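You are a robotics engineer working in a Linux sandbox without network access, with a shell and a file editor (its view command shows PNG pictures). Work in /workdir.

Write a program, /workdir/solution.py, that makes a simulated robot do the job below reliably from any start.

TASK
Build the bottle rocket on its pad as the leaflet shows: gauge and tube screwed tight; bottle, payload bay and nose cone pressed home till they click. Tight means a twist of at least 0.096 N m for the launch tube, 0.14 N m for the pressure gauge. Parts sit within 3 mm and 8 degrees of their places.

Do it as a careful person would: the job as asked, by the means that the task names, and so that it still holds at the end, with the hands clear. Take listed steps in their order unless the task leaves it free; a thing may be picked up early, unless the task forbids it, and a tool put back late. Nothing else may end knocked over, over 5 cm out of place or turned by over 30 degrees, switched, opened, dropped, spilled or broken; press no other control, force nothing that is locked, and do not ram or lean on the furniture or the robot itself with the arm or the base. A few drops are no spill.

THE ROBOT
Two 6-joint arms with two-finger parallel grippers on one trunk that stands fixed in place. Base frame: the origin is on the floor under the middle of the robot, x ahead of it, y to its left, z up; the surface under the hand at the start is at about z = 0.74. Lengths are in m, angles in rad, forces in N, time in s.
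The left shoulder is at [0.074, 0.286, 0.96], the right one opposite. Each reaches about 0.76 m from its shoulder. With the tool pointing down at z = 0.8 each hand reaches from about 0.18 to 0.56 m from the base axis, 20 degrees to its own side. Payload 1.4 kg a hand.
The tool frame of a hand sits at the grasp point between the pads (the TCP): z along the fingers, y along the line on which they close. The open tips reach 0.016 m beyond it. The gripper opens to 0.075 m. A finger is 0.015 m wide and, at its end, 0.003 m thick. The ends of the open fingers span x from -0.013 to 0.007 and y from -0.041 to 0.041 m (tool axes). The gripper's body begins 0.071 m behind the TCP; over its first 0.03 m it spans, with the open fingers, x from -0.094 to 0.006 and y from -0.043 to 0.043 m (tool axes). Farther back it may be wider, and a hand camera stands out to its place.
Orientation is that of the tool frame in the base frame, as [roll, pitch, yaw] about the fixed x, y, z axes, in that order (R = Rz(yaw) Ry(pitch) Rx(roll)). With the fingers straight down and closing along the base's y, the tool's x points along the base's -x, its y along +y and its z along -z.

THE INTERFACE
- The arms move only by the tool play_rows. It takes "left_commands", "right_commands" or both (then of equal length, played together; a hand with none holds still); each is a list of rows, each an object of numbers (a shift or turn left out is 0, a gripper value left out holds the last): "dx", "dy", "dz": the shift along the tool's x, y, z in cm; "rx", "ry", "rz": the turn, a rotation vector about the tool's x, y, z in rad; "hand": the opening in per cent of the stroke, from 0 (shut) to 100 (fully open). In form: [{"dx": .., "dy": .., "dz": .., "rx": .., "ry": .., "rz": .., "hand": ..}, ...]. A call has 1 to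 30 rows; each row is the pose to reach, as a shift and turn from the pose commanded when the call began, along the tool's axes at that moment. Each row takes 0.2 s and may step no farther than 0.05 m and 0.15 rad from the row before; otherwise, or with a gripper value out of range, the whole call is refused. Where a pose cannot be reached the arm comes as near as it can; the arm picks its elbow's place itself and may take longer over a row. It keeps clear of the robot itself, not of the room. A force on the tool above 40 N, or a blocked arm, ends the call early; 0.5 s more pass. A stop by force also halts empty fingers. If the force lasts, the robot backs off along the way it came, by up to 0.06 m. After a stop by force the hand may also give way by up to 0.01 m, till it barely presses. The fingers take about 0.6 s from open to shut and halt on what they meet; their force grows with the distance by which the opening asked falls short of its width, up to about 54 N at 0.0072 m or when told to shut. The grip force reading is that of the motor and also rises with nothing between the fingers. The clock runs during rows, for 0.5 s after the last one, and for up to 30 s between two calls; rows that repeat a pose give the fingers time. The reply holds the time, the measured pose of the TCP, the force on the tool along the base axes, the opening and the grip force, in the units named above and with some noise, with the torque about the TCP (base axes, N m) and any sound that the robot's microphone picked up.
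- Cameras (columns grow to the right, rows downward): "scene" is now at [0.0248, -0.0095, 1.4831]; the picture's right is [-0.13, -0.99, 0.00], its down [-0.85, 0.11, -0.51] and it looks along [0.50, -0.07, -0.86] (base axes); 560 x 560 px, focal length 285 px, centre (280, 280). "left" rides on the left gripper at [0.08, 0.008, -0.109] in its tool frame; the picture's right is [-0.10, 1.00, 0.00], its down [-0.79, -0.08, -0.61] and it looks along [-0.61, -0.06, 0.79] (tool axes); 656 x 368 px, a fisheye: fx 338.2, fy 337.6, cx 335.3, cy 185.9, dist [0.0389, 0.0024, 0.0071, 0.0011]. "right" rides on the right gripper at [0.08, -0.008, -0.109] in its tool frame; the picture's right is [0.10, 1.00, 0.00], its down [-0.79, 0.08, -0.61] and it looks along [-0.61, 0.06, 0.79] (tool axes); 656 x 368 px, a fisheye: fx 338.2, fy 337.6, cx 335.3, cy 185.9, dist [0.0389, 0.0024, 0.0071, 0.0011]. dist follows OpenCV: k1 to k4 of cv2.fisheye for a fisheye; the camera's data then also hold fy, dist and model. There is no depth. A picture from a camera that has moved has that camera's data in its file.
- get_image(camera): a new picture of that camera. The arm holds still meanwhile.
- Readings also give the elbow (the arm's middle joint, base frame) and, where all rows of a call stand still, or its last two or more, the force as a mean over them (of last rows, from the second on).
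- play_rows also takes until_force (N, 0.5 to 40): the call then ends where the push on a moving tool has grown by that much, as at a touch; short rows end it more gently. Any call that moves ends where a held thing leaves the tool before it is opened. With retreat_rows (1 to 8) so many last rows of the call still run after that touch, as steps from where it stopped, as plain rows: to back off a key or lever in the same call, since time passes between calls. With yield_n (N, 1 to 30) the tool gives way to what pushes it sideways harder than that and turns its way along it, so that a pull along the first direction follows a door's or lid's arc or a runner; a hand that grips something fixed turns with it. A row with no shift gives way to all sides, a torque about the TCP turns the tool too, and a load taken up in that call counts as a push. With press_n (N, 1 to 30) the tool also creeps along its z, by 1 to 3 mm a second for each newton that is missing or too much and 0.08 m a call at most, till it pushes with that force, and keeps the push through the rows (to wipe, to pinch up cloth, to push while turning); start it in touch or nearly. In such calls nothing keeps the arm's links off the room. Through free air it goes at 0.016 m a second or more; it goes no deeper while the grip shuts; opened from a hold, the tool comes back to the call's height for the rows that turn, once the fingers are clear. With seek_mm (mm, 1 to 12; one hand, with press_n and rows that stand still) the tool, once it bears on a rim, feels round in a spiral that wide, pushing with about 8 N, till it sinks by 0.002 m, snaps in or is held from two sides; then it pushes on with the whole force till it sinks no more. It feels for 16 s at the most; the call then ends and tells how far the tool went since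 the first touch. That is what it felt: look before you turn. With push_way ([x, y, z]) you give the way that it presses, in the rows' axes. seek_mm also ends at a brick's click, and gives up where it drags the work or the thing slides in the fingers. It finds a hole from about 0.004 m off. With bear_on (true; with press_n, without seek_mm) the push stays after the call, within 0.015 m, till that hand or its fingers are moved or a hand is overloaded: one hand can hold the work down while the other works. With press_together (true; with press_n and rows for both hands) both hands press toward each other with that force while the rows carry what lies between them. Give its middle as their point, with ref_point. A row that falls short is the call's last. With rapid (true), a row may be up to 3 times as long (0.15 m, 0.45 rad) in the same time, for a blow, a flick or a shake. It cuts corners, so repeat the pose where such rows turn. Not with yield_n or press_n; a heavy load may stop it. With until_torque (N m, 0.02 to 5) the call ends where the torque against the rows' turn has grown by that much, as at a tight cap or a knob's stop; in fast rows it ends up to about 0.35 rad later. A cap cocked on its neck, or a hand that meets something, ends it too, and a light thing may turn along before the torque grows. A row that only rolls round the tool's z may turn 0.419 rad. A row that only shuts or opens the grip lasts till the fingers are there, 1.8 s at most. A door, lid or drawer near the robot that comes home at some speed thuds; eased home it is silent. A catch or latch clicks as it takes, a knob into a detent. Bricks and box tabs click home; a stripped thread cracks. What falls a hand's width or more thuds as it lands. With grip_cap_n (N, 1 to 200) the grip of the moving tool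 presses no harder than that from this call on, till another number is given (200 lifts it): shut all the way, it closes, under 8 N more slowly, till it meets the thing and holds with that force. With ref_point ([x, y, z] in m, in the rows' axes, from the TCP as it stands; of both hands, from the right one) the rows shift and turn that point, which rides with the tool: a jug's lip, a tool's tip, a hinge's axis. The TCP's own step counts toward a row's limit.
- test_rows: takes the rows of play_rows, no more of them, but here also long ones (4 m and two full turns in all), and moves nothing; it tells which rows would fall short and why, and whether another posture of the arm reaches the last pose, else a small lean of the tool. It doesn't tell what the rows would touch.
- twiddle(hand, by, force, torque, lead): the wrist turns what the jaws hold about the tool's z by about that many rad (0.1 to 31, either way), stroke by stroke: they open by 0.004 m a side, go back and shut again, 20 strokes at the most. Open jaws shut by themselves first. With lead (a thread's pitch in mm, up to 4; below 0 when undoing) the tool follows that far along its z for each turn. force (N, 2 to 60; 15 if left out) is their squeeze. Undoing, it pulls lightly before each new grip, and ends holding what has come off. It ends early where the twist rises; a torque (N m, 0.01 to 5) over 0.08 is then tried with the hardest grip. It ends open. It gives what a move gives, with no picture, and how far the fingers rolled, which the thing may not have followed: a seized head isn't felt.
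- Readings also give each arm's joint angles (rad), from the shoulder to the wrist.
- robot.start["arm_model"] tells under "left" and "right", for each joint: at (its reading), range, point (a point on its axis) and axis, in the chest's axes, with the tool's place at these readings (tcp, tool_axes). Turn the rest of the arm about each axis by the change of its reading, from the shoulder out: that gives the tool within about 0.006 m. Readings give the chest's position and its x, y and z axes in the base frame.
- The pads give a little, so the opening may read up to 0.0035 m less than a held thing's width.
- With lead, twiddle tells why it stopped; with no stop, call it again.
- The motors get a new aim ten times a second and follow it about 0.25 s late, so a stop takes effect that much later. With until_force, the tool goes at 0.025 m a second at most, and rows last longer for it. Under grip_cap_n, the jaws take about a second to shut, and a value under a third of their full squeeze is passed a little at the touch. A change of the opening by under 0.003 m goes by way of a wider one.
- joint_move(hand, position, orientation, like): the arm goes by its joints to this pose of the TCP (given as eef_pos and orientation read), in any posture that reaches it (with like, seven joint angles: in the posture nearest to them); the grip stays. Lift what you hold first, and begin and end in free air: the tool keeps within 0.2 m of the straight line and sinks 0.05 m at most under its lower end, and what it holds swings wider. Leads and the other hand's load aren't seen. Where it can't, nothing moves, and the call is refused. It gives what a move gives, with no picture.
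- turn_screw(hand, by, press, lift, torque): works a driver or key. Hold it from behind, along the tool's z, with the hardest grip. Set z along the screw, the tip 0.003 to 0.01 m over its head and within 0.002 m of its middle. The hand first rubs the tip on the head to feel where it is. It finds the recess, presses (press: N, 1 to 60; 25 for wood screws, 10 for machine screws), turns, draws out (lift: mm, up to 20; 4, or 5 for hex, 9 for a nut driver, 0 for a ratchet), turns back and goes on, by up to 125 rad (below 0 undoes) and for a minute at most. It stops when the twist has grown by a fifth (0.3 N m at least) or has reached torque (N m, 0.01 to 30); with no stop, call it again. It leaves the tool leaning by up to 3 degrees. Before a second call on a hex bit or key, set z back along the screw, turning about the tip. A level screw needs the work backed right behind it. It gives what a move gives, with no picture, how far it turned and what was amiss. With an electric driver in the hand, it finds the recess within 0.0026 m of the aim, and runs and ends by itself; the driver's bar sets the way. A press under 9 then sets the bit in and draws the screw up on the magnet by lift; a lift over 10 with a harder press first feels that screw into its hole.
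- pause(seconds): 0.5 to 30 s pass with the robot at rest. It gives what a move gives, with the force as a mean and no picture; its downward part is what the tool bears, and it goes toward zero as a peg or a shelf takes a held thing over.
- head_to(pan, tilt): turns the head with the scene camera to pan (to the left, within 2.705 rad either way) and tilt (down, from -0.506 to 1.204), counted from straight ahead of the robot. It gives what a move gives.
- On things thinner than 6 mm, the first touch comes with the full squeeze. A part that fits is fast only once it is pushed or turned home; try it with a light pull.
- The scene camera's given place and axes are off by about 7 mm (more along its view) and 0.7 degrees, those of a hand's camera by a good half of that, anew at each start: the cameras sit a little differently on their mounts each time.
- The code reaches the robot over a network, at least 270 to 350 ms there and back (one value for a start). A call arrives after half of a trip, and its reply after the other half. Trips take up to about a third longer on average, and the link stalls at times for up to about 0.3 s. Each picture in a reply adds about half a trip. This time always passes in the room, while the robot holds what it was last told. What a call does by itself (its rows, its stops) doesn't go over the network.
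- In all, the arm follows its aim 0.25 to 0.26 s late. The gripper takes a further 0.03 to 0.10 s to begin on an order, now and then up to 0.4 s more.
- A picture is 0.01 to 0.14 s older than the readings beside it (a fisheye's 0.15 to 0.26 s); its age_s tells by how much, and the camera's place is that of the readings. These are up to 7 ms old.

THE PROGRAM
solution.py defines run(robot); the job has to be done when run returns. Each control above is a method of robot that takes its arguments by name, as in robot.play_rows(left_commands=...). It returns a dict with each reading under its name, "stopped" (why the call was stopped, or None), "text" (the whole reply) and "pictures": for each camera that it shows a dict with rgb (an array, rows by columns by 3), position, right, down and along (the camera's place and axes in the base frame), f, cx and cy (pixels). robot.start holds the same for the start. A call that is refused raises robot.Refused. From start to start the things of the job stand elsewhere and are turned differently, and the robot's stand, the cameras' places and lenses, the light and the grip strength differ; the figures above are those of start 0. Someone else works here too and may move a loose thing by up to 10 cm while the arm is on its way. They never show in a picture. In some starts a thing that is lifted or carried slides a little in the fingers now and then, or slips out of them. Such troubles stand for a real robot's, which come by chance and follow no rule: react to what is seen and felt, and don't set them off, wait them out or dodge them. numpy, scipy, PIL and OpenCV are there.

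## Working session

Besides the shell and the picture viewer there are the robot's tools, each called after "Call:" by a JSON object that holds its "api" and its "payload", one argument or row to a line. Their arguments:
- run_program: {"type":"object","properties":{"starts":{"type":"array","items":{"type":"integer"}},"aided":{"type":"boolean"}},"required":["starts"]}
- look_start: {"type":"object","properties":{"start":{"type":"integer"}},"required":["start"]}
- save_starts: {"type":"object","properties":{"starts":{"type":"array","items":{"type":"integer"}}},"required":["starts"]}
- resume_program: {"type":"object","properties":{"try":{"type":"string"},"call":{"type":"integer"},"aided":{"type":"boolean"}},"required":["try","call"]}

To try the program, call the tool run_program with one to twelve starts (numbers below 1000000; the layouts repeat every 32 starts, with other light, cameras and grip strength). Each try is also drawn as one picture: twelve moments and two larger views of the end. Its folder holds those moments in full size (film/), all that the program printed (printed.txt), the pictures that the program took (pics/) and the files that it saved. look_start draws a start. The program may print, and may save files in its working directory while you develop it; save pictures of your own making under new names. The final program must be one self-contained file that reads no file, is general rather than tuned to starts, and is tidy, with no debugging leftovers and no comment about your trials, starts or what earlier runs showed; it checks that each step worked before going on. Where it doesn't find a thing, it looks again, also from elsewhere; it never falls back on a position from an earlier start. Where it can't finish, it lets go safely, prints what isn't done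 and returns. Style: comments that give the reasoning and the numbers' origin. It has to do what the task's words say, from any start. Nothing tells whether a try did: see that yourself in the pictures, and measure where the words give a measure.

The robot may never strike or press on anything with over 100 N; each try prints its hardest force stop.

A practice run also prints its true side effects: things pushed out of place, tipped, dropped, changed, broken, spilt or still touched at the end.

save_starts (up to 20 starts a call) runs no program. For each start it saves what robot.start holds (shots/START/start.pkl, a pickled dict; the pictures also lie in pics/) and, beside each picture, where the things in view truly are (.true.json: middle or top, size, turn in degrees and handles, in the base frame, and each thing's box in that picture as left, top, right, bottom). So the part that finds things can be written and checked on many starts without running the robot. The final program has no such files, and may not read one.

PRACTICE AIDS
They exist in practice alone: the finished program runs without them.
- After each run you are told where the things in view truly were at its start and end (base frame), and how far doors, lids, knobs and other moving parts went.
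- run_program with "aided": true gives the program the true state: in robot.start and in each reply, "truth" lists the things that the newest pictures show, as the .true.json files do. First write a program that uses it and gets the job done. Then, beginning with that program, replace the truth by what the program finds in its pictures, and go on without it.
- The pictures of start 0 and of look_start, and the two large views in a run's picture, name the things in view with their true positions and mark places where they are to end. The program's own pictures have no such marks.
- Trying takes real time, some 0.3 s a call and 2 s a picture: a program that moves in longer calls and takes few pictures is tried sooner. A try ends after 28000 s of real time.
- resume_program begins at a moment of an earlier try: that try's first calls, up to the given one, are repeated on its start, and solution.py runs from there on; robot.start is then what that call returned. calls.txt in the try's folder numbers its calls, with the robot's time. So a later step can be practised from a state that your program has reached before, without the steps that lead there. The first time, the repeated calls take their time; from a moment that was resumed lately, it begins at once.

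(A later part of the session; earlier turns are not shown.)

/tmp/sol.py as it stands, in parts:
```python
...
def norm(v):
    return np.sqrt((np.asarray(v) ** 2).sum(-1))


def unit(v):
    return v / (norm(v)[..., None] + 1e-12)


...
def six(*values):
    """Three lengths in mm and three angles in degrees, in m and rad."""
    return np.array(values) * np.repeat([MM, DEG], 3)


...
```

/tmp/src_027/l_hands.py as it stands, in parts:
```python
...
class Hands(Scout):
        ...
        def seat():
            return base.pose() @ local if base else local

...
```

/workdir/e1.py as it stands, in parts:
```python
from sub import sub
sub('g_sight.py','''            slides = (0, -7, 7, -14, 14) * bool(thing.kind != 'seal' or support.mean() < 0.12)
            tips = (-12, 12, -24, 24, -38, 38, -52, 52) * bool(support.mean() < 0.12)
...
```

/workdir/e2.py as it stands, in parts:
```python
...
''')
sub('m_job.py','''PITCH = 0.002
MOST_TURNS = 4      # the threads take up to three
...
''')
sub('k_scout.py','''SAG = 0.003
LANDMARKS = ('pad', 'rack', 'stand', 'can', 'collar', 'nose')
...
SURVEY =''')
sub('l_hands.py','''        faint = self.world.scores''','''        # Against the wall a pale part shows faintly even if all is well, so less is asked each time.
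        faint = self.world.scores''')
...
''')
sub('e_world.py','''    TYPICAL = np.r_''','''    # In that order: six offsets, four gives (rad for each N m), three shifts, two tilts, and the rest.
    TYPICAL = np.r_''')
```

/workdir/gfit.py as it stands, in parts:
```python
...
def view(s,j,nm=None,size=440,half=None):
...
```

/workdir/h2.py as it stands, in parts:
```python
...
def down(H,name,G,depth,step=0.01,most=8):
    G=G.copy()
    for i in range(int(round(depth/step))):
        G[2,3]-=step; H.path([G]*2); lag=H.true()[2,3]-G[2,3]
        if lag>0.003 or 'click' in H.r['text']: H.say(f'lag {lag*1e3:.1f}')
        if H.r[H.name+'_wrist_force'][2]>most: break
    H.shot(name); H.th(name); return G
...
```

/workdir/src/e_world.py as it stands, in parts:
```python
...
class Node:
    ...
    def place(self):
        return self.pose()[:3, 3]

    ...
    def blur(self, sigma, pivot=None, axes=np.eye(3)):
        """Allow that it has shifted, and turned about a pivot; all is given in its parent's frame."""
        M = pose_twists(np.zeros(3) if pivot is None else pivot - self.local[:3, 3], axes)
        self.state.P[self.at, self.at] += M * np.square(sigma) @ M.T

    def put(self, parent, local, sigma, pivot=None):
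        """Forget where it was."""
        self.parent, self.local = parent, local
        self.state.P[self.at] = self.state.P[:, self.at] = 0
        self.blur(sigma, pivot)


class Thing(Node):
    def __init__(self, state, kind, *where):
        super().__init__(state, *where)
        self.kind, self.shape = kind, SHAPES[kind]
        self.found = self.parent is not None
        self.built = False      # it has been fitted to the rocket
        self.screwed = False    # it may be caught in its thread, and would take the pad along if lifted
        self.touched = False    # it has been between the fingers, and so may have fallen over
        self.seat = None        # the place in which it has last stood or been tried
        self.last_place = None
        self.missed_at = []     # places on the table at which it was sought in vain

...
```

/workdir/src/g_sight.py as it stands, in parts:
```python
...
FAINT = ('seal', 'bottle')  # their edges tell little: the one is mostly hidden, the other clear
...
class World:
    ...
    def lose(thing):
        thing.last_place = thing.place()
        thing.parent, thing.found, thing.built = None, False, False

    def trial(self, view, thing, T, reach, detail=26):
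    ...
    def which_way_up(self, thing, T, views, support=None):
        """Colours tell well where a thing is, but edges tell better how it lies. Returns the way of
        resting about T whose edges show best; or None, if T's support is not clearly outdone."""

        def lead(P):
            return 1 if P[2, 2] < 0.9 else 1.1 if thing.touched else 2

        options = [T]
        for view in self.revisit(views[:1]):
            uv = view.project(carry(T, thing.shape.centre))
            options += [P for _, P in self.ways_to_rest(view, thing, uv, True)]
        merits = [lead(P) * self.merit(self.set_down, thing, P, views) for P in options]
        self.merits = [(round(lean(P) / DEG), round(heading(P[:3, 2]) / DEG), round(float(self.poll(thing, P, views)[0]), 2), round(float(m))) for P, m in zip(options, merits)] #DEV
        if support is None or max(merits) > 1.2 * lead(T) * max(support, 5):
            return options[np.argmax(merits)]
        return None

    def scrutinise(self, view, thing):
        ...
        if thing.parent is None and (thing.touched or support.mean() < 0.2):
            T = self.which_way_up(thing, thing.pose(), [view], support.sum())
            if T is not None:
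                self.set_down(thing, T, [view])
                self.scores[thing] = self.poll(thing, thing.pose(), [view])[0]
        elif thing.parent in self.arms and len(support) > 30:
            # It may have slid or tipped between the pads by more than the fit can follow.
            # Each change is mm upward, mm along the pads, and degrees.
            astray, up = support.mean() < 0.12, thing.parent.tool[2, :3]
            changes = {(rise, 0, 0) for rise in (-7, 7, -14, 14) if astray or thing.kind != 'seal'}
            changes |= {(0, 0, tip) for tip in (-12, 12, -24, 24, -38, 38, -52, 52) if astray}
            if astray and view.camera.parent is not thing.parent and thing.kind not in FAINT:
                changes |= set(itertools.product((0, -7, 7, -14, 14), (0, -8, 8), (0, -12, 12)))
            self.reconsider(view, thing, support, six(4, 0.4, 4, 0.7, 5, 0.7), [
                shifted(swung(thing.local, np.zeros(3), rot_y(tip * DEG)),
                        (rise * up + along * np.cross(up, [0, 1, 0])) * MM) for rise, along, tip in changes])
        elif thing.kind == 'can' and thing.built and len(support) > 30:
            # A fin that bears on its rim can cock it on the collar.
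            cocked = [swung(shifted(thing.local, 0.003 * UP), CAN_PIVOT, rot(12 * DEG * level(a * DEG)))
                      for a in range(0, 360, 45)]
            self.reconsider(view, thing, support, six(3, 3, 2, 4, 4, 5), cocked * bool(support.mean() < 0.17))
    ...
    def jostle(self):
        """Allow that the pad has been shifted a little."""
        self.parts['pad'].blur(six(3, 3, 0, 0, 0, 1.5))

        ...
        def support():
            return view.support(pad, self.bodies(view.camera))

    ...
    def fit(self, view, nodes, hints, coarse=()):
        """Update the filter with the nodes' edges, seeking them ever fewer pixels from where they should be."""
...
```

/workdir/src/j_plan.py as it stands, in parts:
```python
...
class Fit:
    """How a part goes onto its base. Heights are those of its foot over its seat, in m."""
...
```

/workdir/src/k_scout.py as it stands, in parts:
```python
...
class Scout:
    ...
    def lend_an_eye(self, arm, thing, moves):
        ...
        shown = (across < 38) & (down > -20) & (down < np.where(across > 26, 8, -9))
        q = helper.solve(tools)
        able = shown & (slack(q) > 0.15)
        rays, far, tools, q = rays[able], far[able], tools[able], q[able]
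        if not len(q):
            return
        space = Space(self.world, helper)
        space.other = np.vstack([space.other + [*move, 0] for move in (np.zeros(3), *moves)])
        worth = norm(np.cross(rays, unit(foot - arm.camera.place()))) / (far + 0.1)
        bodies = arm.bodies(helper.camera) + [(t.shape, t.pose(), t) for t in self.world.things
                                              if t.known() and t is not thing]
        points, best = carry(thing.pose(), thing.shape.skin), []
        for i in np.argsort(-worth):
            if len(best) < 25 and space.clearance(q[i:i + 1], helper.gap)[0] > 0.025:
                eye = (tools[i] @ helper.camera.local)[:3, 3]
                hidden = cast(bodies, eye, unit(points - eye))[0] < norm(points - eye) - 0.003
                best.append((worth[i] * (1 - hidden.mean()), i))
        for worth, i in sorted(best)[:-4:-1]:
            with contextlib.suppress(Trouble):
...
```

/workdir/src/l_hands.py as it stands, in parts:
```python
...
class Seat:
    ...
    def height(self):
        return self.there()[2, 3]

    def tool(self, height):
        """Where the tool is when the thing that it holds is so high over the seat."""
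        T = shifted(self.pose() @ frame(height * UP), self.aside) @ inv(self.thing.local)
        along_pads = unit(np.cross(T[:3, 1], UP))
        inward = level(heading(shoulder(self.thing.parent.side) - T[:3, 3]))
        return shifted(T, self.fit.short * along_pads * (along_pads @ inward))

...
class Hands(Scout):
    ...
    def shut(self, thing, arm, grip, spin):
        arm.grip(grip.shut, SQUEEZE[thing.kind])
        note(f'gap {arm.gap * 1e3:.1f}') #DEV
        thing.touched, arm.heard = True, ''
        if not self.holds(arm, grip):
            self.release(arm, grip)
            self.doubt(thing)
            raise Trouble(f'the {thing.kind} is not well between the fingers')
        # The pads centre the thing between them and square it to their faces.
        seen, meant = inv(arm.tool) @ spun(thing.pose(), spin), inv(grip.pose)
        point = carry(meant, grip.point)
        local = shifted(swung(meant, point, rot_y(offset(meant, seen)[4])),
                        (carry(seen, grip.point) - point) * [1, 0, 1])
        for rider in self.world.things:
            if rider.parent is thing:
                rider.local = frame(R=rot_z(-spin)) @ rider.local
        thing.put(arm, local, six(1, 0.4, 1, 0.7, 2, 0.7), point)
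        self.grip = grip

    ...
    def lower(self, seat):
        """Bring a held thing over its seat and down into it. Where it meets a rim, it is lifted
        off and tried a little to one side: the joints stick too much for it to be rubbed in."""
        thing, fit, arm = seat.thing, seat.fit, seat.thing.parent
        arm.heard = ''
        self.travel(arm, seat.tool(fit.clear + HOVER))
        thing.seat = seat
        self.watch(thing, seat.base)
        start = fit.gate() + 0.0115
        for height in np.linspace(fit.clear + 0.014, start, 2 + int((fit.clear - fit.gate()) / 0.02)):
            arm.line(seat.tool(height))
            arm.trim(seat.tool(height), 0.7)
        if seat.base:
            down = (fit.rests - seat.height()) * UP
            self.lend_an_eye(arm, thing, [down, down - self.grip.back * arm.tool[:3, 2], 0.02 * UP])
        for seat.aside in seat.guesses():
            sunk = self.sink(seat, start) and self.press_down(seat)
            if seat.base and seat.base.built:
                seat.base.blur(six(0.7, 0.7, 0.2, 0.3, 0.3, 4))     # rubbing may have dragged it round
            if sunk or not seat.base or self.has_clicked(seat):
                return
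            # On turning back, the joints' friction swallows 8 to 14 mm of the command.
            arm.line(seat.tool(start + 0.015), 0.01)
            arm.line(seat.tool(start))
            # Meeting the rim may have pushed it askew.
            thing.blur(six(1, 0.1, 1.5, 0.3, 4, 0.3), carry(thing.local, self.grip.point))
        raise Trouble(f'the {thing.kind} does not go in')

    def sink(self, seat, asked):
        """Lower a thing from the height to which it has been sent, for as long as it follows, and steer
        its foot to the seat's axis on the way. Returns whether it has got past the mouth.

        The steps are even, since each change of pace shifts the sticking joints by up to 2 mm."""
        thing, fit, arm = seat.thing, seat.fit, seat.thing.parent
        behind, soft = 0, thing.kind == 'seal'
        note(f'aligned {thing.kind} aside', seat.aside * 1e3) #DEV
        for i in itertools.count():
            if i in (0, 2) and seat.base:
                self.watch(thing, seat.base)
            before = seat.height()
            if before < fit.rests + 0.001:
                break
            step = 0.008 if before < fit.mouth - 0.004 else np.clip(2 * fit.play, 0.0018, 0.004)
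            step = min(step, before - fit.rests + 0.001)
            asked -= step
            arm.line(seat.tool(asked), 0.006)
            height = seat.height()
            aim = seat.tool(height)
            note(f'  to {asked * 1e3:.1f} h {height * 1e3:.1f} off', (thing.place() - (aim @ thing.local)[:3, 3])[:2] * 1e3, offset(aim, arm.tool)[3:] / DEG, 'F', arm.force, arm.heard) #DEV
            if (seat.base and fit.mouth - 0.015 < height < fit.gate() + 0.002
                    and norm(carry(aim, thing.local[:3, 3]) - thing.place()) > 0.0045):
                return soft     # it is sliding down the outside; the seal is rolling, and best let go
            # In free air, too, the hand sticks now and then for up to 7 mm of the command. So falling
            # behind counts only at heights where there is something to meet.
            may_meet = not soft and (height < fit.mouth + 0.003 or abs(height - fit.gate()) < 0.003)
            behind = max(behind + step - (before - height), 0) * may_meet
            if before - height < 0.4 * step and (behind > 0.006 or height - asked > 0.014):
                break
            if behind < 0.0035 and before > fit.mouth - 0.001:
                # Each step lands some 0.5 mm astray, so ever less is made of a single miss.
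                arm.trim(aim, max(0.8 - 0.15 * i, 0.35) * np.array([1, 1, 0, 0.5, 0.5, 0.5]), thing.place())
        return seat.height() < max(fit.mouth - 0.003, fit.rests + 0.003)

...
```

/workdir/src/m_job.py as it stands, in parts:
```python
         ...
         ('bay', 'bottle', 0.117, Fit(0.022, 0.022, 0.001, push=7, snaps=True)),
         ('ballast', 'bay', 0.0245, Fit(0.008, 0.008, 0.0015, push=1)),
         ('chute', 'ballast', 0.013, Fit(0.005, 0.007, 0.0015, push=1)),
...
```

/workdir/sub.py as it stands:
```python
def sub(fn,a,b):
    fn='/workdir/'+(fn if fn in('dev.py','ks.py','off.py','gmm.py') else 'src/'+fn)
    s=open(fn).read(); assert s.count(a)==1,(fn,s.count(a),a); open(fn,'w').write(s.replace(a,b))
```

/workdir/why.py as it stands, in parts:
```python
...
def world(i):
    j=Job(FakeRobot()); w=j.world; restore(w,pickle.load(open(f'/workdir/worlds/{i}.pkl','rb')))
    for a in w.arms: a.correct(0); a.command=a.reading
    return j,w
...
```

```bash
cd /workdir; grep -n "swinging\|helper worth" runs/063_start238/log.txt | head -50; grep -c swinging runs/063_start*/log.txt; grep -n "def slack" -A14 src/d_arm_model.py; cat src/i_arm.py
```

```text
10:[45] helper worth 1.9 far 0.25
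86:[151]   swinging [-4.9  2.3 -4.   0.7  0.5  0.1]
88:[155] helper worth 2.5 far 0.25
164:[257] helper worth 2.3 far 0.25
168:[260] helper worth 2.7 far 0.2
188:[286] helper worth 2.2 far 0.25
220:[331] helper worth 2.3 far 0.25
249:[371] helper worth 2.4 far 0.25
276:[405] helper worth 2.6 far 0.25
279:[408]   swinging [ 2.4 -1.3 -0.5 -0.3 -0.7 -0.1]
310:[436] helper worth 1.5 far 0.3
311:[438]   swinging [-1.6  0.8  7.8 -0.4 -1.  -0. ]
315:[441] helper worth 2.9 far 0.2
323:[447]   swinging [-4.8  3.8 -3.7  0.8  0.8  0. ]
331:[464] helper worth 2.9 far 0.2
431:[581] helper worth 2.7 far 0.25
493:[676] helper worth 2.7 far 0.25
575:[782] helper worth 1.3 far 0.25
688:[912] helper worth 2.6 far 0.25
729:[961] helper worth 2.6 far 0.25
913:[1159] helper worth 2.6 far 0.25
1003:[1255] helper worth 1.7 far 0.25
1036:[1298] helper worth 2.3 far 0.25
1062:[1333] helper worth 1.4 far 0.3
1065:[1336]   swinging [ 2.4 -1.1 -4.8  0.  -0.  -0.1]
1119:[1392] helper worth 2.9 far 0.25
1123:[1395] helper worth 3.3 far 0.2
1124:[1397]   swinging [-3.2  1.1 -1.   0.4  0.5  0.4]
1142:[1419] helper worth 1.8 far 0.25
runs/063_start226/log.txt:0
runs/063_start231/log.txt:0
runs/063_start234/log.txt:0
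runs/063_start235/log.txt:0
runs/063_start236/log.txt:0
runs/063_start237/log.txt:0
runs/063_start238/log.txt:6
runs/063_start239/log.txt:0
runs/063_start240/log.txt:0
runs/063_start241/log.txt:1
runs/063_start242/log.txt:0
runs/063_start243/log.txt:0
59:def slack(q):
60-    """How far the nearest joint is from the end of its range."""
61-    return np.minimum(q - JOINT_LOW, JOINT_HIGH - q).min(-1)
62-
63-
64-def weight_torques(q):
65-    """Roughly the torques, in N m, that the arm's own weight puts on joints 1 to 4."""
66-    _, q1, q2, q3, q4, _ = np.moveaxis(q, -1, 0)
67-    pitch = q1 + q2 + q3 - TURN / 2
68-    third = -np.sin(pitch) * (0.8 + 0.53 * np.sin(q4))
69-    second = third + 17.6 * (FOREARM[0] * np.sin(q1 + q2) - FOREARM[2] * np.cos(q1 + q2))
70-    return np.stack([second + 7.5 * np.sin(q1), second, third,
71-                     0.53 * np.cos(pitch) * np.cos(q4)], -1)


# ---------------------------------------------------------------------------
# Moving an arm
# ---------------------------------------------------------------------------

class Arm(ArmModel):
    """The poses given to these methods are where the tool is to be in truth."""

    def __init__(self, robot, state, name, start):
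        super().__init__(state, name, start)
        self.robot = robot
        self.command = self.reading
        self.lead = np.zeros(6)     # what is added to a command, against sag and friction
        self.opening = STROKE
        self.parked = False
        self.stopped, self.heard = None, ''
        self.adrift, self.joint_angles = False, None

    def play(self, commands, **options):
        """Play poses as the motors count them. Returns False if that was stopped on the way."""
        self.parked = False
        for first in range(0, len(commands), 30):
            batch = commands[first:first + 30]
            steps = inv(self.command) @ np.array(batch)
            rows = [dict(zip(('dx', 'dy', 'dz', 'rx', 'ry', 'rz', 'hand'),
                             map(float, (*100 * D[:3, 3], *rotvec(D), 100 * self.opening / STROKE))))
                    for D in steps]
            try:
                reply = self.robot.play_rows(**{f'{self.name}_commands': rows}, **options)
            except self.robot.Refused as refusal:
                raise Trouble(f'a move of the {self.name} arm was refused: {refusal}') from None
            self.read(reply)
            self.command, self.joint_angles = batch[-1], reply[f'{self.name}_joint angles']
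            self.heard += str(reply.get('heard') or '')
            self.stopped = reply['stopped'] or ('out of reach' in reply['text'] and 'out of reach')
            if self.stopped:
                self.command, self.adrift = self.reading, True
                return False
        return True

    def take_bearings(self):
        """After a stop, rows count from where the tool was at that moment, which is not told. Half a
        degree of doubt is 5 mm at arm's length. A move by the joints is given outright, and ends that."""
        here = self.reading
        with contextlib.suppress(self.robot.Refused):
            self.read(self.robot.joint_move(
                hand=self.name, position=here[:3, 3].tolist(), like=list(self.joint_angles),
                orientation=Rotation.from_matrix(here[:3, :3]).as_euler('xyz').tolist()))
            self.command, self.adrift = here, False

    def follow(self, q, pace=0.045, hold=0, **options):
        """Go along joint readings, at most pace (one figure, or one for each) in a row's time."""
        poses = np.concatenate([[self.command], nudged(forward(self.side, q)[2], self.lead)])
        steps = inv(poses[:-1]) @ poses[1:]
        pace = np.broadcast_to(pace, len(q))
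        # A row may step 0.05 m and 0.15 rad; slow rows turn more slowly too.
        time = np.r_[0, np.cumsum(np.maximum(
            norm(steps[:, :3, 3]) / pace, norm(rotvec(steps)) / np.minimum(0.13, 8 * pace)) + 1e-9)]
        commands = []
        for t in np.linspace(0, time[-1], math.ceil(time[-1]) + 1)[1:]:
            i = min(np.searchsorted(time, t), len(q)) - 1
            share = (t - time[i]) / (time[i + 1] - time[i])
            commands.append(nudged(poses[i], share * offset(poses[i], poses[i + 1])))
        return self.play(commands + commands[-1:] * hold, **options)

    def reach(self, poses):
        q = self.solve(np.array(poses))
        if slack(q).min() < 0:
            raise Trouble(f'out of the {self.name} arm\'s reach')
        return q

    def line(self, T, pace=0.015):
        """Go straight to T."""
        if not self.follow(self.reach([T]), pace):
            raise Trouble(f'the {self.name} arm was stopped: {self.stopped}')

    def settle(self, T, across=0.001, along=0.002, tries=4, pace=0.015):
        """Go straight to T, and correct until the readings agree: across and along the upright.
        The height is corrected only once, as the fingers may be standing on something."""
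        self.line(T, pace)
        for again in range(tries):
            miss = offset(self.tool, T)
            if norm(miss[:2]) < across and (abs(miss[2]) < along or again) and norm(miss[3:]) < 0.012:
                return
            self.trim(T, [0.7, 0.7, 0, 0.7, 0.7, 0.7] if again else [0.9, 0.9, 0.9, 0.7, 0.7, 0.7])
            self.line(T, pace)

    def trim(self, T, share=0.9, point=None):
        """From now on, make up for a share of the tool's miss of T, as it shows at some point."""
        miss = offset(self.tool, T)
        lever = np.zeros(3) if point is None else point - self.tool[:3, 3]
        miss[:3] += np.cross(miss[3:], lever)
        miss *= share
        miss[:3] -= np.cross(miss[3:], lever)
        self.lead = np.clip(self.lead + miss, -LEAD_LIMIT, LEAD_LIMIT)

    def press(self, T, point, force):
        """With the tool at T, bear down on a point with so many N.

        Each joint is sent as far beyond as its share of the load calls for. A command that merely
        lay lower would also push outward, and cock the part."""
        torques = np.cross(self.axes, point - self.points) @ (-force * UP)
        if not self.follow(self.reach([T]) + torques / STIFFNESS, 0.008, hold=1):
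            raise Trouble(f'the {self.name} arm was stopped: {self.stopped}')

    def grip(self, opening, squeeze=None):
        """Bring the fingers to an opening, pressing with no more than a squeeze in N on the way."""
        self.opening = min(opening, STROKE)
        self.play([self.command] * (6 if squeeze else 2), **({'grip_cap_n': squeeze} if squeeze else {}))

    def roll_lag(self):
        """By how much the last joint trails its command, clockwise."""
        return (inverse(self.side, self.command) - self.q)[5]

    def ease(self):
        """Stop pushing against whatever the hand has met."""
        self.follow(self.q[None], 0.015)


LEAD_LIMIT = six(10, 10, 14, 2, 2, 2)       # more than sag and friction call for
STIFFNESS = np.array([120, 120, 120, 45, 11, 11])   # of the joints, in N m for each rad of lag
```

```bash
cd /workdir; sed -n 1058,1160p runs/063_start238/log.txt | cut -c1-190; cat z2.py; sed -n 1,58p src/d_arm_model.py
```

```text
[1327] gap 27.0
[1329] look r | chute 0.81 e[ 1.3 -8.5  0.2] t1/1
[1329] leg 3.5 right tilt 31 goal
[1331] look r | chute 0.82 e[  7.7 -11.4   0.9] t0/1 | ballast 0.82 e[  7.  -11.6   0.9] t0/0
[1333] helper worth 1.4 far 0.3
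[1334] aligned chute aside [0. 0. 0.]
[1335] look r | chute 0.84 e[  7.5 -11.6   1.8] t1/0 | ballast 0.81 e[  7.  -11.6   1.1] t0/0
[1336]   swinging [ 2.4 -1.1 -4.8  0.  -0.  -0.1]
[1338] look l | chute 0.64 e[  7.5 -12.7   1.9] t1/0 | ballast -0.05 e[  7.1 -11.7   1.1] t0/0
[1339]   to 15.5 h 15.3 off [ 0.7 -1.2] [ 0.1  0.1 -0.1] F [1.3 1.5 3.2] 
[1340]   to 12.5 h 13.4 off [-0.1  0.7] [ 0.  -0.1  0.1] F [5.8 2.6 2.3] 
[1341] look r | chute 0.82 e[  7.9 -11.5   1.4] t0/1 | ballast 0.82 e[  7.1 -11.7   1.2] t0/0
[1342]   reconsider chute 57 0 best 14 of 52 staying 0 move 13
[1342] look l | chute 0.40 e[16.9 -9.1 10.5] t1/1 | ballast 0.00 e[  7.2 -11.6   1. ] t0/0
[1343]   to 9.5 h 14.2 off [3.2 1.5] [ 0.5 -1.   0.2] F [2.5 1.5 3.3] 
[1344]   to 6.5 h 14.2 off [2.2 1.9] [ 0.5 -1.2  0.2] F [1.2 0.7 1.1] 
[1345]   to 3.5 h 14.1 off [2.5 1.9] [ 0.8 -1.6  0.2] F [ 2.  -0.1  3.8] 
[1346]   to 0.5 h 13.6 off [3.7 0.1] [ 0.6 -1.6 -0.3] F [-3.2 -1.9  1.3] 
[1347]   to -2.5 h 14.2 off [2.4 2.4] [ 0.8 -2.  -0.1] F [3.3 1.4 4.8] 
[1349] aligned chute aside [-0.8  0.8  0. ]
[1350] look r | chute 0.88 e[  7.4 -11.7   0.6] t3/1 | ballast 0.60 e[  7.6 -12.6   1.1] t0/0
[1351] look l | chute 0.60 e[  7.2 -11.8   0.8] t3/1 | ballast 0.02 e[  7.8 -12.6   1. ] t0/0
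[1352]   to 15.5 h 21.3 off [-6.6 -1.5] [-0.4  0.4 -0.1] F [3.5 2.1 2.3] 
[1353]   to 12.5 h 16.9 off [-1.1  0.1] [-0.4  0.4 -0.2] F [-1.8 -0.8 -1.7] 
[1354] look r | chute 0.80 e[  7.4 -12.4   0.7] t0/1 | ballast 0.81 e[  7.7 -12.6   1. ] t0/0
[1355]   reconsider chute 67 -2 best 15 of 52 staying 0 move 14
[1355] look l | chute 0.42 e[16.5 -9.  10.3] t1/1 | ballast -0.03 e[  7.6 -12.6   1. ] t0/0
[1356]   to 9.5 h 15.5 off [3.9 1.2] [ 0.2 -0.7 -0. ] F [4.  2.5 1.9] 
[1357]   to 6.5 h 14.5 off [4.  1.2] [ 0.3 -0.9 -0. ] F [-2.2 -0.8  0.6] 
[1358]   to 3.5 h 14.9 off [3.9 2. ] [ 0.5 -1.2  0.1] F [2.5 1.6 4.1] 
[1359]   to 0.5 h 14.3 off [3.5 1.4] [ 0.8 -1.7  0.1] F [-5.9 -2.2 -0.7] 
[1360]   to -2.5 h 14.5 off [3.4 1.3] [ 0.8 -1.8  0. ] F [-4.  -1.9 -0.4] 
[1362] aligned chute aside [ 0.1 -1.6  0. ]
[1363] look r | chute 0.87 e[  7.6 -11.7   1.2] t3/2 | ballast 0.67 e[  8.7 -11.5   1. ] t0/0
[1364] look l | chute 0.59 e[  8.2 -11.4   0.8] t3/2 | ballast 0.13 e[  8.8 -11.4   1. ] t0/0
[1365]   to 15.5 h 18.8 off [-7.6 -0.8] [-0.5  1.2  0.3] F [-8.  -4.2 -3. ] 
[1366]   to 12.5 h 17.2 off [-1.  -1.9] [-0.   0.5 -0.1] F [-1.9  0.7 -0.6] 
[1367] look r | chute 0.83 e[  9.3 -12.3  -0. ] t0/1 | ballast 0.82 e[  8.6 -11.6   1. ] t0/0
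[1368]   reconsider chute 64 0 best 15 of 52 staying 0 move 13
[1368] look l | chute 0.42 e[16.6 -9.4  9.2] t2/1 | ballast -0.03 e[  8.6 -11.6   1. ] t0/0
[1369]   to 9.5 h 17.1 off [ 2.4 -0.3] [ 0.1 -0.2 -0.1] F [5.4 3.3 2.5] 
[1370]   to 6.5 h 13.9 off [2.1 0.8] [ 0.  -0.2 -0.1] F [2.  1.  2.7] 
[1371]   to 3.5 h 13.1 off [1.  1.4] [ 0.3 -0.4  0. ] F [-5.7 -3.  -0.5] 
[1372]   to 0.5 h 13.5 off [2.3 0.4] [ 0.4 -0.7 -0. ] F [1.4 0.8 3.3] 
[1373]   to -2.5 h 13.3 off [2.8 0.7] [ 0.6 -1.2 -0.1] F [0.9 0.7 4.6] 
[1375] aligned chute aside [1.2 1.5 0. ]
[1376] look r | chute 0.89 e[  7.7 -11.3   1.4] t4/2 | ballast 0.64 e[  7.9 -11.3   1. ] t1/0
[1377] look l | chute 0.59 e[  7.7 -11.3   1.4] t4/2 | ballast 0.13 e[  7.9 -11.3   1. ] t1/0
[1378]   to 15.5 h 19.8 off [-2.2 -1.9] [-0.1  0.7  0.1] F [3.3 1.2 2. ] 
[1379]   to 12.5 h 18.3 off [-1.3 -0.8] [0.  0.7 0.2] F [-1.5 -2.  -1. ] 
[1380] look r | chute 0.81 e[  8.5 -11.9   0.7] t1/1 | ballast 0.82 e[  7.8 -11.3   1. ] t1/0
[1381] look l | chute -0.08 e[  8.4 -12.    0.8] t1/1 | ballast -0.04 e[  7.8 -11.3   1. ] t1/0
[1382]   to 9.5 h 17.3 off [ 0.5 -0.1] [0.2 0.  0. ] F [4.4 2.6 2.3] 
[1383]   to 6.5 h 13.1 off [0.1 0.1] [0.1 0.3 0.1] F [0.  0.  1.5] 
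[1384]   to 3.5 h 8.3 off [-0.1  0.2] [0.  0.4 0.1] F [0.9 0.5 0.7] 
[1385]   to 0.5 h 4.1 off [0.3 0.3] [-0.1  0.5  0. ] F [2.  1.5 1.3] 
[1386]   to -2.5 h -0.2 off [-0.2 -0.4] [-0.6  0.5 -0.1] F [2.5 1.4 0.8] 
[1387]   press h -0.5 off [-0.2 -0.1  0.  -0.5  0.4 -0. ] F [1.  1.4 0.8] 
[1391] look l | chute 0.72 e[  9.6 -13.    8.7] t2/6
[1392] look r | chute 0.73 e[  9.3 -12.6   8.5] t3/6
[1392] home? chute [ 0.5 -0.   7.5] lean 1.9 score 0.73
[1392] helper worth 2.9 far 0.25
[1394] look l | chute -0.12 e[  9.3 -12.6   8.5] t3/6
[1395] look r | chute 0.43 e[  9.2 -12.5   8.5] t3/6
[1395] home? chute [0.5 0.1 7.6] lean 2.0 score 0.43
[1395] helper worth 3.3 far 0.2
[1397]   swinging [-3.2  1.1 -1.   0.4  0.5  0.4]
[1399] look l | chute 0.68 e[  9.2 -12.6   8.5] t3/6
[1400] look r | chute 0.67 e[  9.1 -12.5   8.5] t3/6
[1400] home? chute [0.4 0.1 7.6] lean 2.1 score 0.68
[1400]   find chute [(0.56, [0.52, -0.07]), (0.49, [0.52, -0.07])] ballast
[1400] TROUBLE the chute does not sit in its place
[1400] === chute
[1400] home? chute [-0.8  0.7  1.8] lean 4.8 score 0.56
[1400] home? chute [-0.8  0.7  1.8] lean 4.8 score 0.56
[1400] mark
[1400] === nose
[1400] leg 2.6 right tilt 40 goal
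[1403] look r | nose 1.11 e[ -3.2 -13.7   0.5] t0/0
[1407] look r | nose 1.19 e[ -3.2 -13.8   0.5] t0/0
[1412] gap 58.9
[1414] look r | nose 0.99 e[ -2.  -13.8   1.1] t1/1
[1414] leg 2.5 right tilt 40 goal
[1416] look r | nose 1.07 e[  7.6 -11.6   1.7] t0/0 | bay 0.98 e[  6.9 -11.9   0.8] t0/0
[1419] helper worth 1.8 far 0.25
[1420] aligned nose aside [0. 0. 0.]
[1421] look r | nose 0.98 e[  5.9 -11.5   1.5] t1/0 | bay 0.52 e[  7.2 -11.5   0.8] t0/0
[1422]   reconsider nose 93 -5 best 29 of 52 staying 7 move 17
[1422] look l | nose 0.80 e[  3.9 -12.5 -15.2] t8/0 | bay -0.15 e[  7.1 -11.4   0.8] t0/0
[1423]   to 15.8 h 15.9 off [-0.6  1.6] [ 0.1  0.1 -0.2] F [6.3 4.3 2. ] 
[1424]   to 13.8 h 13.2 off [-0.6  1.3] [-0.   0.3 -0.2] F [1.2 0.8 0.1] 
[1425] look r | nose 0.98 e[  3.8 -14.6  -0.5] t13/8 | bay 0.42 e[  7.3 -11.6   0.8] t0/0
[1426]   reconsider nose 91 -2 best 17 of 52 staying 3 move 18
[1426] look l | nose 0.63 e[14.9 -7.4 11.7] t8/8 | bay 0.39 e[  7.2 -11.6   0.8] t0/0
[1427]   to 11.8 h 18.3 off [2.3 2.4] [ 0.7 -1.2  0.4] F [-3.2 -0.9 -1. ] 
[1428]   to 9.8 h 17.9 off [3.2 2.7] [ 0.9 -1.5  0.5] F [0.8 0.4 1.3] 
[1429]   to 7.8 h 17.7 off [3.4 2.8] [ 0.9 -1.5  0.3] F [1.9 0.4 1.5] 
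[1430]   to 5.8 h 17.7 off [3.5 2.2] [ 1.  -1.5  0.2] F [4.2 3.1 3.4] 
[1431]   to 3.8 h 17.3 off [2.6 2. ] [ 0.9 -1.5  0.1] F [-1.5 -0.9  0. ] 
[1432]   to 1.8 h 17.4 off [3.  2.1] [ 1.1 -1.7  0.1] F [0.7 1.  1.4] 
[1434] aligned nose aside [-0.6  0.5  0. ]
[1435] look r | nose 0.94 e[  6.9 -12.    0.8] t1/1 | bay 0.32 e[  6.3 -13.    0.8] t0/1
[1436]   reconsider nose 112 -6 best 26 of 52 staying 12 move 15
exec(open('/workdir/off.py').read())
d=rundir(sys.argv[1]); a,b=map(int,sys.argv[2:4]); kind=sys.argv[4]
for l in loadall(d+'/looks.pkl'):
    if a<=l['n']<=b:
        w=newworld(); restore(w,l['world']); t=w.parts[kind]; c=[x for x in l['truth'] if NAMES.get(x['name'])==kind]
        def s(w):
            t=w.parts[kind]; A=t.parent if t.parent in w.arms else w.arms[0]
            return f"e{(t.middle()-c[0]['centre'])*1e3 if c else ''} t{lean(t.pose())/DEG:.0f}/{c and c[0]['tilt']} arm{offset(A.reading,A.tool)/six(*[1]*6)} loc{carry(t.local,t.shape.centre)*1e3}"
        s0=s(w); w,v=replay(d,l); print(l['n'],v.camera.parent.name[0],s0,'\n   >>',s(w),{k.kind:round(float(x),2) for k,x in w.scores.items()})


# ---------------------------------------------------------------------------
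# The arms' kinematics
# ---------------------------------------------------------------------------

# Link lengths and joint ranges are those of robot.start["arm_model"]. The angles here are the
# right arm's six moving joints; the left arm is the same arm on the other side.
DOWN = np.diag([-1.0, 1.0, -1.0])
UPPER_ARM, FOREARM, WRIST_LINK = 0.264, np.array([0.245, 0, 0.06]), 0.074
WRIST = np.array([-0.044, 0, -0.1663])      # where the last two axes meet, in the tool's frame
# The elbow is kept from straightening fully, and from folding the hand into the upper arm.
JOINT_LOW = np.array([-1.9, -1.51, 0.36, -1.51, 0.35, -2.03])
JOINT_HIGH = np.array([1.9, 2.03, 2.66, 1.51, 2.79, 2.03])


def shoulder(side):
    return np.array([0.06, 0.3 * side, 0.96])


def pointing(yaw, tilt):
    """The tool's axes with the fingers leaning from straight down by tilt, toward yaw."""
    return rot_z(yaw) @ rot_y(-tilt) @ DOWN


def forward(side, q):
    """A point on each joint's axis, these axes, and the tool's pose."""
    q = np.moveaxis(q, -1, 0)
    R0 = rot_z(q[0])
    R1, R2 = R0 @ rot_y(q[1]), R0 @ rot_y(q[1] + q[2] - TURN / 4)
    R3 = R0 @ rot_y(q[1] + q[2] + q[3] - TURN / 2)
    R4 = R3 @ rot_x(TURN / 4 - q[4])
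    R5 = R4 @ rot_z(-q[5]) @ DOWN
    links = [shoulder(side) + 0 * R0[..., 0], 0.02 * R0[..., 0], UPPER_ARM * R1[..., 2],
             R2 @ FOREARM, -WRIST_LINK * R3[..., 2], 0 * R0[..., 0]]
    points = np.cumsum(np.stack(links, -2), -2)
    axes = np.stack([R0[..., 2], R0[..., 1], R0[..., 1], R0[..., 1], -R3[..., 0], R5[..., 2]], -2)
    return points, axes, frame(points[..., 5, :] - R5 @ WRIST, R5)


def inverse(side, T):
    """The joint angles for a pose of the tool; out of reach, the elbow comes out straight."""
    wrist = carry(T, WRIST) - shoulder(side)
    q0 = heading(wrist)
    M = rot_z(-q0) @ T[..., :3, :3] @ DOWN
    pitch = np.arctan2(M[..., 0, 2], M[..., 2, 2])
    aside = -np.arcsin(np.clip(M[..., 1, 2], -1, 1))
    N = rot_x(-aside) @ rot_y(-pitch) @ M
    out = norm(wrist[..., :2]) - 0.02 + WRIST_LINK * np.sin(pitch)
    high = wrist[..., 2] + WRIST_LINK * np.cos(pitch)
    a, b = UPPER_ARM, norm(FOREARM)
    bend = np.arccos(np.clip((out ** 2 + high ** 2 - a * a - b * b) / (2 * a * b), -1, 1))
    q1 = np.arctan2(out, high) - np.arctan2(b * np.sin(bend), a + b * np.cos(bend))
    q2 = bend + math.atan2(FOREARM[2], FOREARM[0])
    return np.stack([q0, q1, q2, pitch - q1 - q2 + TURN / 2, TURN / 4 - aside,
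                     -heading(N[..., 0])], -1)
```

```bash
cd /workdir; cp -r src old/src_063; cat > /tmp/p.py <<'E'
from sub import sub
# 1
sub('e_world.py', """        self.touched = False    # it has been between the fingers, and so may have fallen over
""", """        self.touched = False    # it has been between the fingers, and so may have fallen over
        self.fell = False       # it has gone missing from a hand or a seat, and may be upside down
""")
sub('g_sight.py', """        thing.last_place = thing.place()
        thing.parent,""", """        thing.last_place = thing.place()
        thing.fell |= thing.parent is not None
        thing.parent,""")
sub('g_sight.py', """        def lead(P):
            return 1 if P[2, 2] < 0.9 else 1.1 if thing.touched else 2
""", """        def lead(P):
            """ + '"""What a pose counts for. The flat ballast looks much the same upside down."""' + """
            if P[2, 2] < -0.9:
                return thing.fell * (0.5 if thing.kind == 'ballast' else 1)
            return 1 if P[2, 2] < 0.9 else 1.1 if thing.touched else 2
""")
sub('g_sight.py', "1.2 * lead(T) * max(support, 5)", "1.2 * max(lead(T), 1) * max(support, 5)")
sub('l_hands.py', """        thing.put(arm, local, six(1, 0.4, 1, 0.7, 2, 0.7), point)
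        self.grip = grip""", """        thing.put(arm, local, six(1, 0.4, 1, 0.7, 2, 0.7), point)
        thing.fell, self.grip = False, grip""")
# 2
sub('m_job.py', "Fit(0.008, 0.008, 0.0015, push=1)", "Fit(0.008, 0.008, 0.0015, rests=0.003, push=1)")
# 3
sub('l_hands.py', """            if seat.base and seat.base.built:
                seat.base.blur(six(0.7, 0.7, 0.2, 0.3, 0.3, 4))     # rubbing may have dragged it round
""", """            if seat.base and seat.base.screwed:
                self.world.jostle()
            elif seat.base and seat.base.built:
                seat.base.blur(six(0.7, 0.7, 0.2, 0.3, 0.3, 4))     # rubbing may have dragged it round
""")
sub('l_hands.py', """        behind, soft = 0, thing.kind == 'seal'
""", """        behind, soft, lowest = 0, thing.kind == 'seal', np.inf
""")
sub('l_hands.py', """            height = seat.height()
            aim = seat.tool(height)
""", """            height = seat.height()
            aim, lowest = seat.tool(height), min(lowest, height) if i > 1 else lowest
""")
sub('l_hands.py', "return seat.height() < max(fit.mouth - 0.003, fit.rests + 0.003)", "return min(lowest, seat.height()) < max(fit.mouth - 0.003, fit.rests + 0.003)")
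# 4
sub('g_sight.py', """            astray, up = support.mean() < 0.12, thing.parent.tool[2, :3]
""", """            astray, up = support.mean() < 0.12, thing.parent.tool[2, :3]
            from_aside = view.camera.parent is not thing.parent
            if from_aside and self.scores.get(thing.seat and thing.seat.base, 1) < 0.1:
                return      # the base isn't where it should be either, so it is the view that is off
""")
sub('g_sight.py', "if astray and view.camera.parent is not thing.parent and thing.kind not in FAINT:", "if astray and from_aside and thing.kind == 'tube':      # its own hand sees it nearly end on")
sub('k_scout.py', """        worth = norm(np.cross(rays, unit(foot - arm.camera.place()))) / (far + 0.1)
""", """        worth = norm(np.cross(rays, unit(foot - arm.camera.place()))) / (far + 0.1)
        worth *= np.minimum(q[:, 2] / 0.9, 1)       # a nearly straight arm knows its place poorly
""")
E
python3 /tmp/p.py; grep -n "class Fit" -A26 src/c_parts.py; grep -n "costs = (np.maximum(0.4" -B6 -A6 src/j_plan.py; grep -h "look . | tube.*socket" runs/063_start*/log.txt | cut -c1-110 | awk 'NR%4==0' | head -24; grep -n "screwed" src/*.py | cut -c1-170
```

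```text
336-                          pointing(bearing + yaw, tilt) @ rot_z(roll)) @ frame([0, 0, -FINGER[0, 0] * MM])
337-            q = arm.solve(np.array([shifted(tools, move) for move in (0 * UP, 0.02 * UP, pull / 2, pull)]))
338-            able = np.flatnonzero(slack(q).min(0) > 0.1)
339-            if len(able) and all(world.free(thing, shifted(thing.pose(), k * pull)) for k in (0.6, 1.2)):
340-                space = Space(world, arm, [thing], other_arm=False)
341-                room = np.min([space.clearance(k[able], 0.0, grazing=True) for k in q], 0)
342:                costs = (np.maximum(0.4 - slack(q).min(0)[able], 0) / 0.2) ** 2 + (np.maximum(0.012 - room, 0) / 0.007) ** 2
343-                options += [(cost + tilt[i], arm, inv(thing.pose()) @ tools[i], pull)
344-                            for i, cost in zip(able[room > 0.001], costs[room > 0.001])]
345-        return min(options, key=first)[1:] if options else None
346-
347-    def swing(self, angle):
348-        """How best to take hold of the thing to turn it about its axis: the arm, the grip, the turn
src/e_world.py:78:        self.screwed = False    # it may be caught in its thread, and would take the pad along if lifted
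src/j_plan.py:51:# The squeeze in N: gentle for what is hollow or soft, hard for the thin tube that has to be screwed.
src/l_hands.py:216:            if seat.base and seat.base.screwed:
src/m_job.py:57:        if thing and (thing.built or thing.screwed or self.has_clicked(thing.seat)):
src/m_job.py:97:        thing.screwed = False
src/m_job.py:252:        again, thing.screwed = thing.screwed, True
src/m_job.py:276:            thing.local, thing.screwed = thing.local @ frame(thing.shape.high[2] * UP, rot_x(TURN / 2)), False
```

```bash
cd /workdir; grep -n "=== ballast" -A42 runs/063_start242/log.txt | cut -c1-150 | head -60; grep -n "=== ballast" -A26 runs/063_start240/log.txt | cut -c1-150 | head -40
```

```text
745:[974] === ballast
746-[974] leg 4.3 left tilt 30 goal
747-[977] look l | ballast 0.79 e[ 4.2  2.6 -0.1] t0/0
748-[984] look l | ballast 0.81 e[ 4.2  2.6 -0.1] t0/0
749-[986] gap 42.1
750-[988] look l | ballast 0.73 e[ 3.7  1.6 -0.1] t1/1
751-[988] leg 3.9 left tilt 29 goal
752-[990] look l | bay 0.35 e[1.2 5.4 0.1] t0/0 | ballast 0.46 e[3.  4.  1.4] t1/1
753-[992] helper worth 2.1 far 0.25
754-[993] aligned ballast aside [0. 0. 0.]
755-[994] look l | bay 0.33 e[1.1 5.4 0.4] t1/0 | ballast 0.40 e[2.4 4.4 1.3] t0/1
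756-[995] look r | bay 0.62 e[1.  5.5 0.6] t1/0 | ballast 0.51 e[1.5 5.  1.8] t0/1
757-[996]   to 16.5 h 17.2 off [0.4 0.2] [-0.1 -0.   0.1] F [ 0.1 -0.9  1.1] 
758-[997]   to 13.5 h 14.2 off [ 0.1 -0.3] [-0.2 -0.1  0.1] F [ 0.8 -1.4  1.7] 
759-[998] look l | bay 0.32 e[1.  5.5 0.7] t1/0 | ballast 0.42 e[2.  5.1 1.2] t1/1
760-[999] look r | bay 0.59 e[1.  5.5 0.8] t1/0 | ballast 0.53 e[2.  5.1 1.2] t1/1
761-[1000]   to 10.5 h 11.9 off [ 0.6 -0.5] [-0.1  0.1  0.2] F [ 2.2 -0.6  1.4] 
762-[1001]   to 7.5 h 8.8 off [0.7 0. ] [-0.1 -0.  -0.2] F [ 0.1 -0.2  0.5] 
763-[1002]   to 4.5 h 5.9 off [-0.   0.5] [ 0.1  0.  -0.2] F [ 1.2 -0.8  0.9] 
764-[1003]   to 1.5 h 5.3 off [ 1.6 -0.2] [-0.2 -0.3 -0.2] F [ 0.2 -2.3  3.4] 
765-[1004]   to -1.5 h 5.3 off [ 4.  -2.5] [-0.7 -0.9 -0.2] F [ 1.4 -1.4  5.3] 
766-[1006] aligned ballast aside [-0.8  0.8  0. ]
767-[1007] look l | bay 0.35 e[1.1 5.2 0.9] t1/0 | ballast 0.39 e[2.3 4.9 1.2] t1/1
768-[1008] look r | bay 0.60 e[1.2 5.3 1. ] t1/0 | ballast 0.77 e[2.1 5.1 1.3] t1/1
769-[1009]   to 16.5 h 17.5 off [1.4 1.3] [0.1 0.1 0.3] F [ 4.1 -2.9  1.6] 
770-[1010]   to 13.5 h 14.0 off [-0.3  0.1] [ 0.1 -0.   0.1] F [ 2.5 -2.4  0.9] 
771-[1011] look l | bay 0.32 e[1.2 5.2 1. ] t1/0 | ballast 0.44 e[2.2 4.7 2. ] t1/2
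772-[1012] look r | bay 0.58 e[1.2 5.3 1. ] t1/0 | ballast 0.57 e[2.2 4.8 2. ] t1/2
773-[1013]   to 10.5 h 11.9 off [-0. -0.] [ 0.1  0.1 -0.4] F [ 0.6 -0.9  0.2] 
774-[1014]   to 7.5 h 9.1 off [-0.5  0.1] [ 0.1  0.1 -0.3] F [ 3.4 -1.9  1.4] 
775-[1015]   to 4.5 h 7.2 off [ 0.3 -0.5] [-0.2 -0.2 -0. ] F [ 3.5 -2.5  1.5] 
776-[1016]   to 1.5 h 5.3 off [ 1.4 -1.5] [-0.5 -0.5 -0. ] F [ 2.  -1.   1.7] 
777-[1017]   to -1.5 h 5.1 off [ 2.5 -1.6] [-0.8 -0.7  0. ] F [-2.4  1.5  0.3] 
778-[1018]   to -4.5 h 5.0 off [ 2.5 -2.7] [-1.  -1.1 -0.1] F [ 1.3 -0.5  2.7] 
779-[1020] aligned ballast aside [ 0.1 -1.6  0. ]
780-[1021] look l | bay 0.36 e[1.3 5.2 1.1] t1/0 | ballast 0.37 e[1.7 5.3 1.2] t1/2
781-[1022] look r | bay 0.60 e[1.4 5.2 1.1] t1/0 | ballast 0.69 e[1.7 5.3 1.3] t1/2
782-[1023]   to 16.5 h 18.5 off [-2.1  1.6] [ 0.   0.2 -0.1] F [ 1.4 -0.3  0.1] 
783-[1024]   to 13.5 h 18.5 off [ 0.2 -0.1] [-0.4 -0.3 -0.1] F [-0.5 -0.9  0.2] 
784-[1025] look l | bay 0.32 e[1.4 5.1 1.2] t2/0 | ballast 0.39 e[2.4 4.5 1.2] t2/3
785-[1026] look r | bay 0.56 e[1.5 5.1 1.2] t2/0 | ballast 0.64 e[2.4 4.6 1.3] t2/3
786-[1027]   to 10.5 h 16.5 off [ 0.8 -0.4] [-0.5 -0.5 -0.3] F [-0.4  0.2  0.5] 
787-[1028]   to 7.5 h 10.9 off [ 0.4 -0.5] [0.1 0.2 0. ] F [ 0.6  0.  -0.2] 
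--
906:[1158] === ballast
907-[1158] leg 4.1 left tilt 35 goal
908-[1161] look l | bay 0.35 e[2.4 4.8 1.2] t2/0 | ballast 0.46 e[3.1 4.6 2. ] t2/3
909-[1163] helper worth 2.3 far 0.25
910-[1164] aligned ballast aside [0. 0. 0.]
911-[1165] look l | bay 0.31 e[2.4 4.8 1.3] t2/0 | ballast 0.45 e[3.3 4.3 1.9] t2/3
912-[1166] look r | bay 0.57 e[2.1 4.9 1.3] t2/0 | ballast 0.54 e[2.8 4.5 1.9] t2/3
913-[1167]   to 16.5 h 17.6 off [0.3 0. ] [ 0.1 -0.3 -0. ] F [-0.2  0.5  0.2] 
914-[1168]   to 13.5 h 13.7 off [-0.9  0.8] [ 0.2 -0.2 -0. ] F [0.3 0.3 0.3] 
915-[1169] look l | bay 0.28 e[2.1 4.8 1.3] t2/0 | ballast 0.41 e[2.9 4.  1.5] t2/3
916-[1170] look r | bay 0.63 e[2.1 4.9 1.3] t2/0 | ballast 0.58 e[2.9 4.  1.6] t2/3
917-[1171]   to 10.5 h 11.0 off [ 0.3 -0.1] [ 0.1 -0.2 -0. ] F [ 0.3 -0.1  0.4] 
918-[1172]   to 7.5 h 7.6 off [-0.5  0.7] [ 0.2 -0.1  0. ] F [ 1.  -0.3  1.8] 
919-[1173]   to 4.5 h 5.1 off [-0.3  0.1] [-0.1  0.2  0. ] F [0.5 0.  0.1] 
920-[1174]   to 1.5 h 5.2 off [ 1.3 -1.3] [-0.4 -0.2 -0.1] F [ 0.3 -0.8  1.3] 
921-[1175]   to -1.5 h 5.5 off [ 3.7 -3.4] [-0.8 -0.8 -0. ] F [ 1.  -1.2  2.2] 
590:[789] === ballast
591-[789] leg 4.2 right tilt 20 goal
592-[792] look r | ballast 0.77 e[ 7.3  0.6 -0.1] t0/0
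593-[798] look r | ballast 0.83 e[ 7.3  0.5 -0.1] t0/0
594-[802] gap 41.6
595-[804] look r | ballast 0.78 e[ 8.3 -0.4  0.3] t0/1
596-[804] leg 3.7 right tilt 19 goal
597-[806] look r | bay 0.65 e[ 4.5  2.7 -0.1] t0/0 | ballast 0.79 e[2.9 1.7 1.7] t1/2
598-[808] helper worth 2.3 far 0.25
599-[809] aligned ballast aside [0. 0. 0.]
600-[810] look r | bay 0.50 e[4.5 2.6 0.1] t0/0 | ballast 0.77 e[3.8 0.9 1.7] t1/2
601-[811] look l | bay 0.43 e[4.5 2.5 0.4] t1/0 | ballast 0.36 e[4.3 1.5 1.1] t1/2
602-[812]   to 16.5 h 16.4 off [ 0.7 -0. ] [-0.   0.3 -0.1] F [2.1 2.2 0.8] 
603-[813]   to 13.5 h 13.2 off [ 0.4 -0.8] [ 0.   0.2 -0.1] F [3.6 4.4 2.2] 
604-[814] look r | bay 0.58 e[4.5 2.5 0.4] t0/0 | ballast 0.80 e[3.7 1.6 0.8] t1/2
605-[815] look l | bay 0.41 e[4.5 2.5 0.5] t1/0 | ballast 0.37 e[3.8 1.6 0.9] t1/2
606-[816]   to 10.5 h 9.9 off [ 1.1 -0.8] [-0.2  0.   0.1] F [2.9 2.7 1.6] 
607-[817]   to 7.5 h 8.1 off [-0.  -0.3] [-0.1 -0.1  0.1] F [3.8 3.6 1.2] 
608-[818]   to 4.5 h 5.1 off [-0.5  0.2] [-0.1 -0.1  0.1] F [5.5 4.3 2.1] 
609-[819]   to 1.5 h 1.4 off [ 0.3 -0.2] [-0.1 -0.1  0. ] F [1.8 2.  0.2] 
610-[820]   to -0.9 h 1.2 off [1.2 1.7] [ 0.2 -0.4  0.1] F [6.6 4.1 3.6] 
611-[821]   to -3.1 h 0.9 off [1.5 1.5] [ 0.3 -0.5  0.1] F [2.5 1.6 3.9] 
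612-[822]   press h 0.8 off [ 0.1 -0.1 -0.   0.2 -0.4  0.1] F [0.9 1.2 1.9] 
613-[826] look l | ballast 0.36 e[4.5 2.6 1.8] t1/0
614-[827] look r | ballast 0.78 e[4.5 2.2 1.5] t1/0
615-[827] home? ballast [-0.  -0.5  0.6] lean 1.0 score 0.78
616-[827] mark
```

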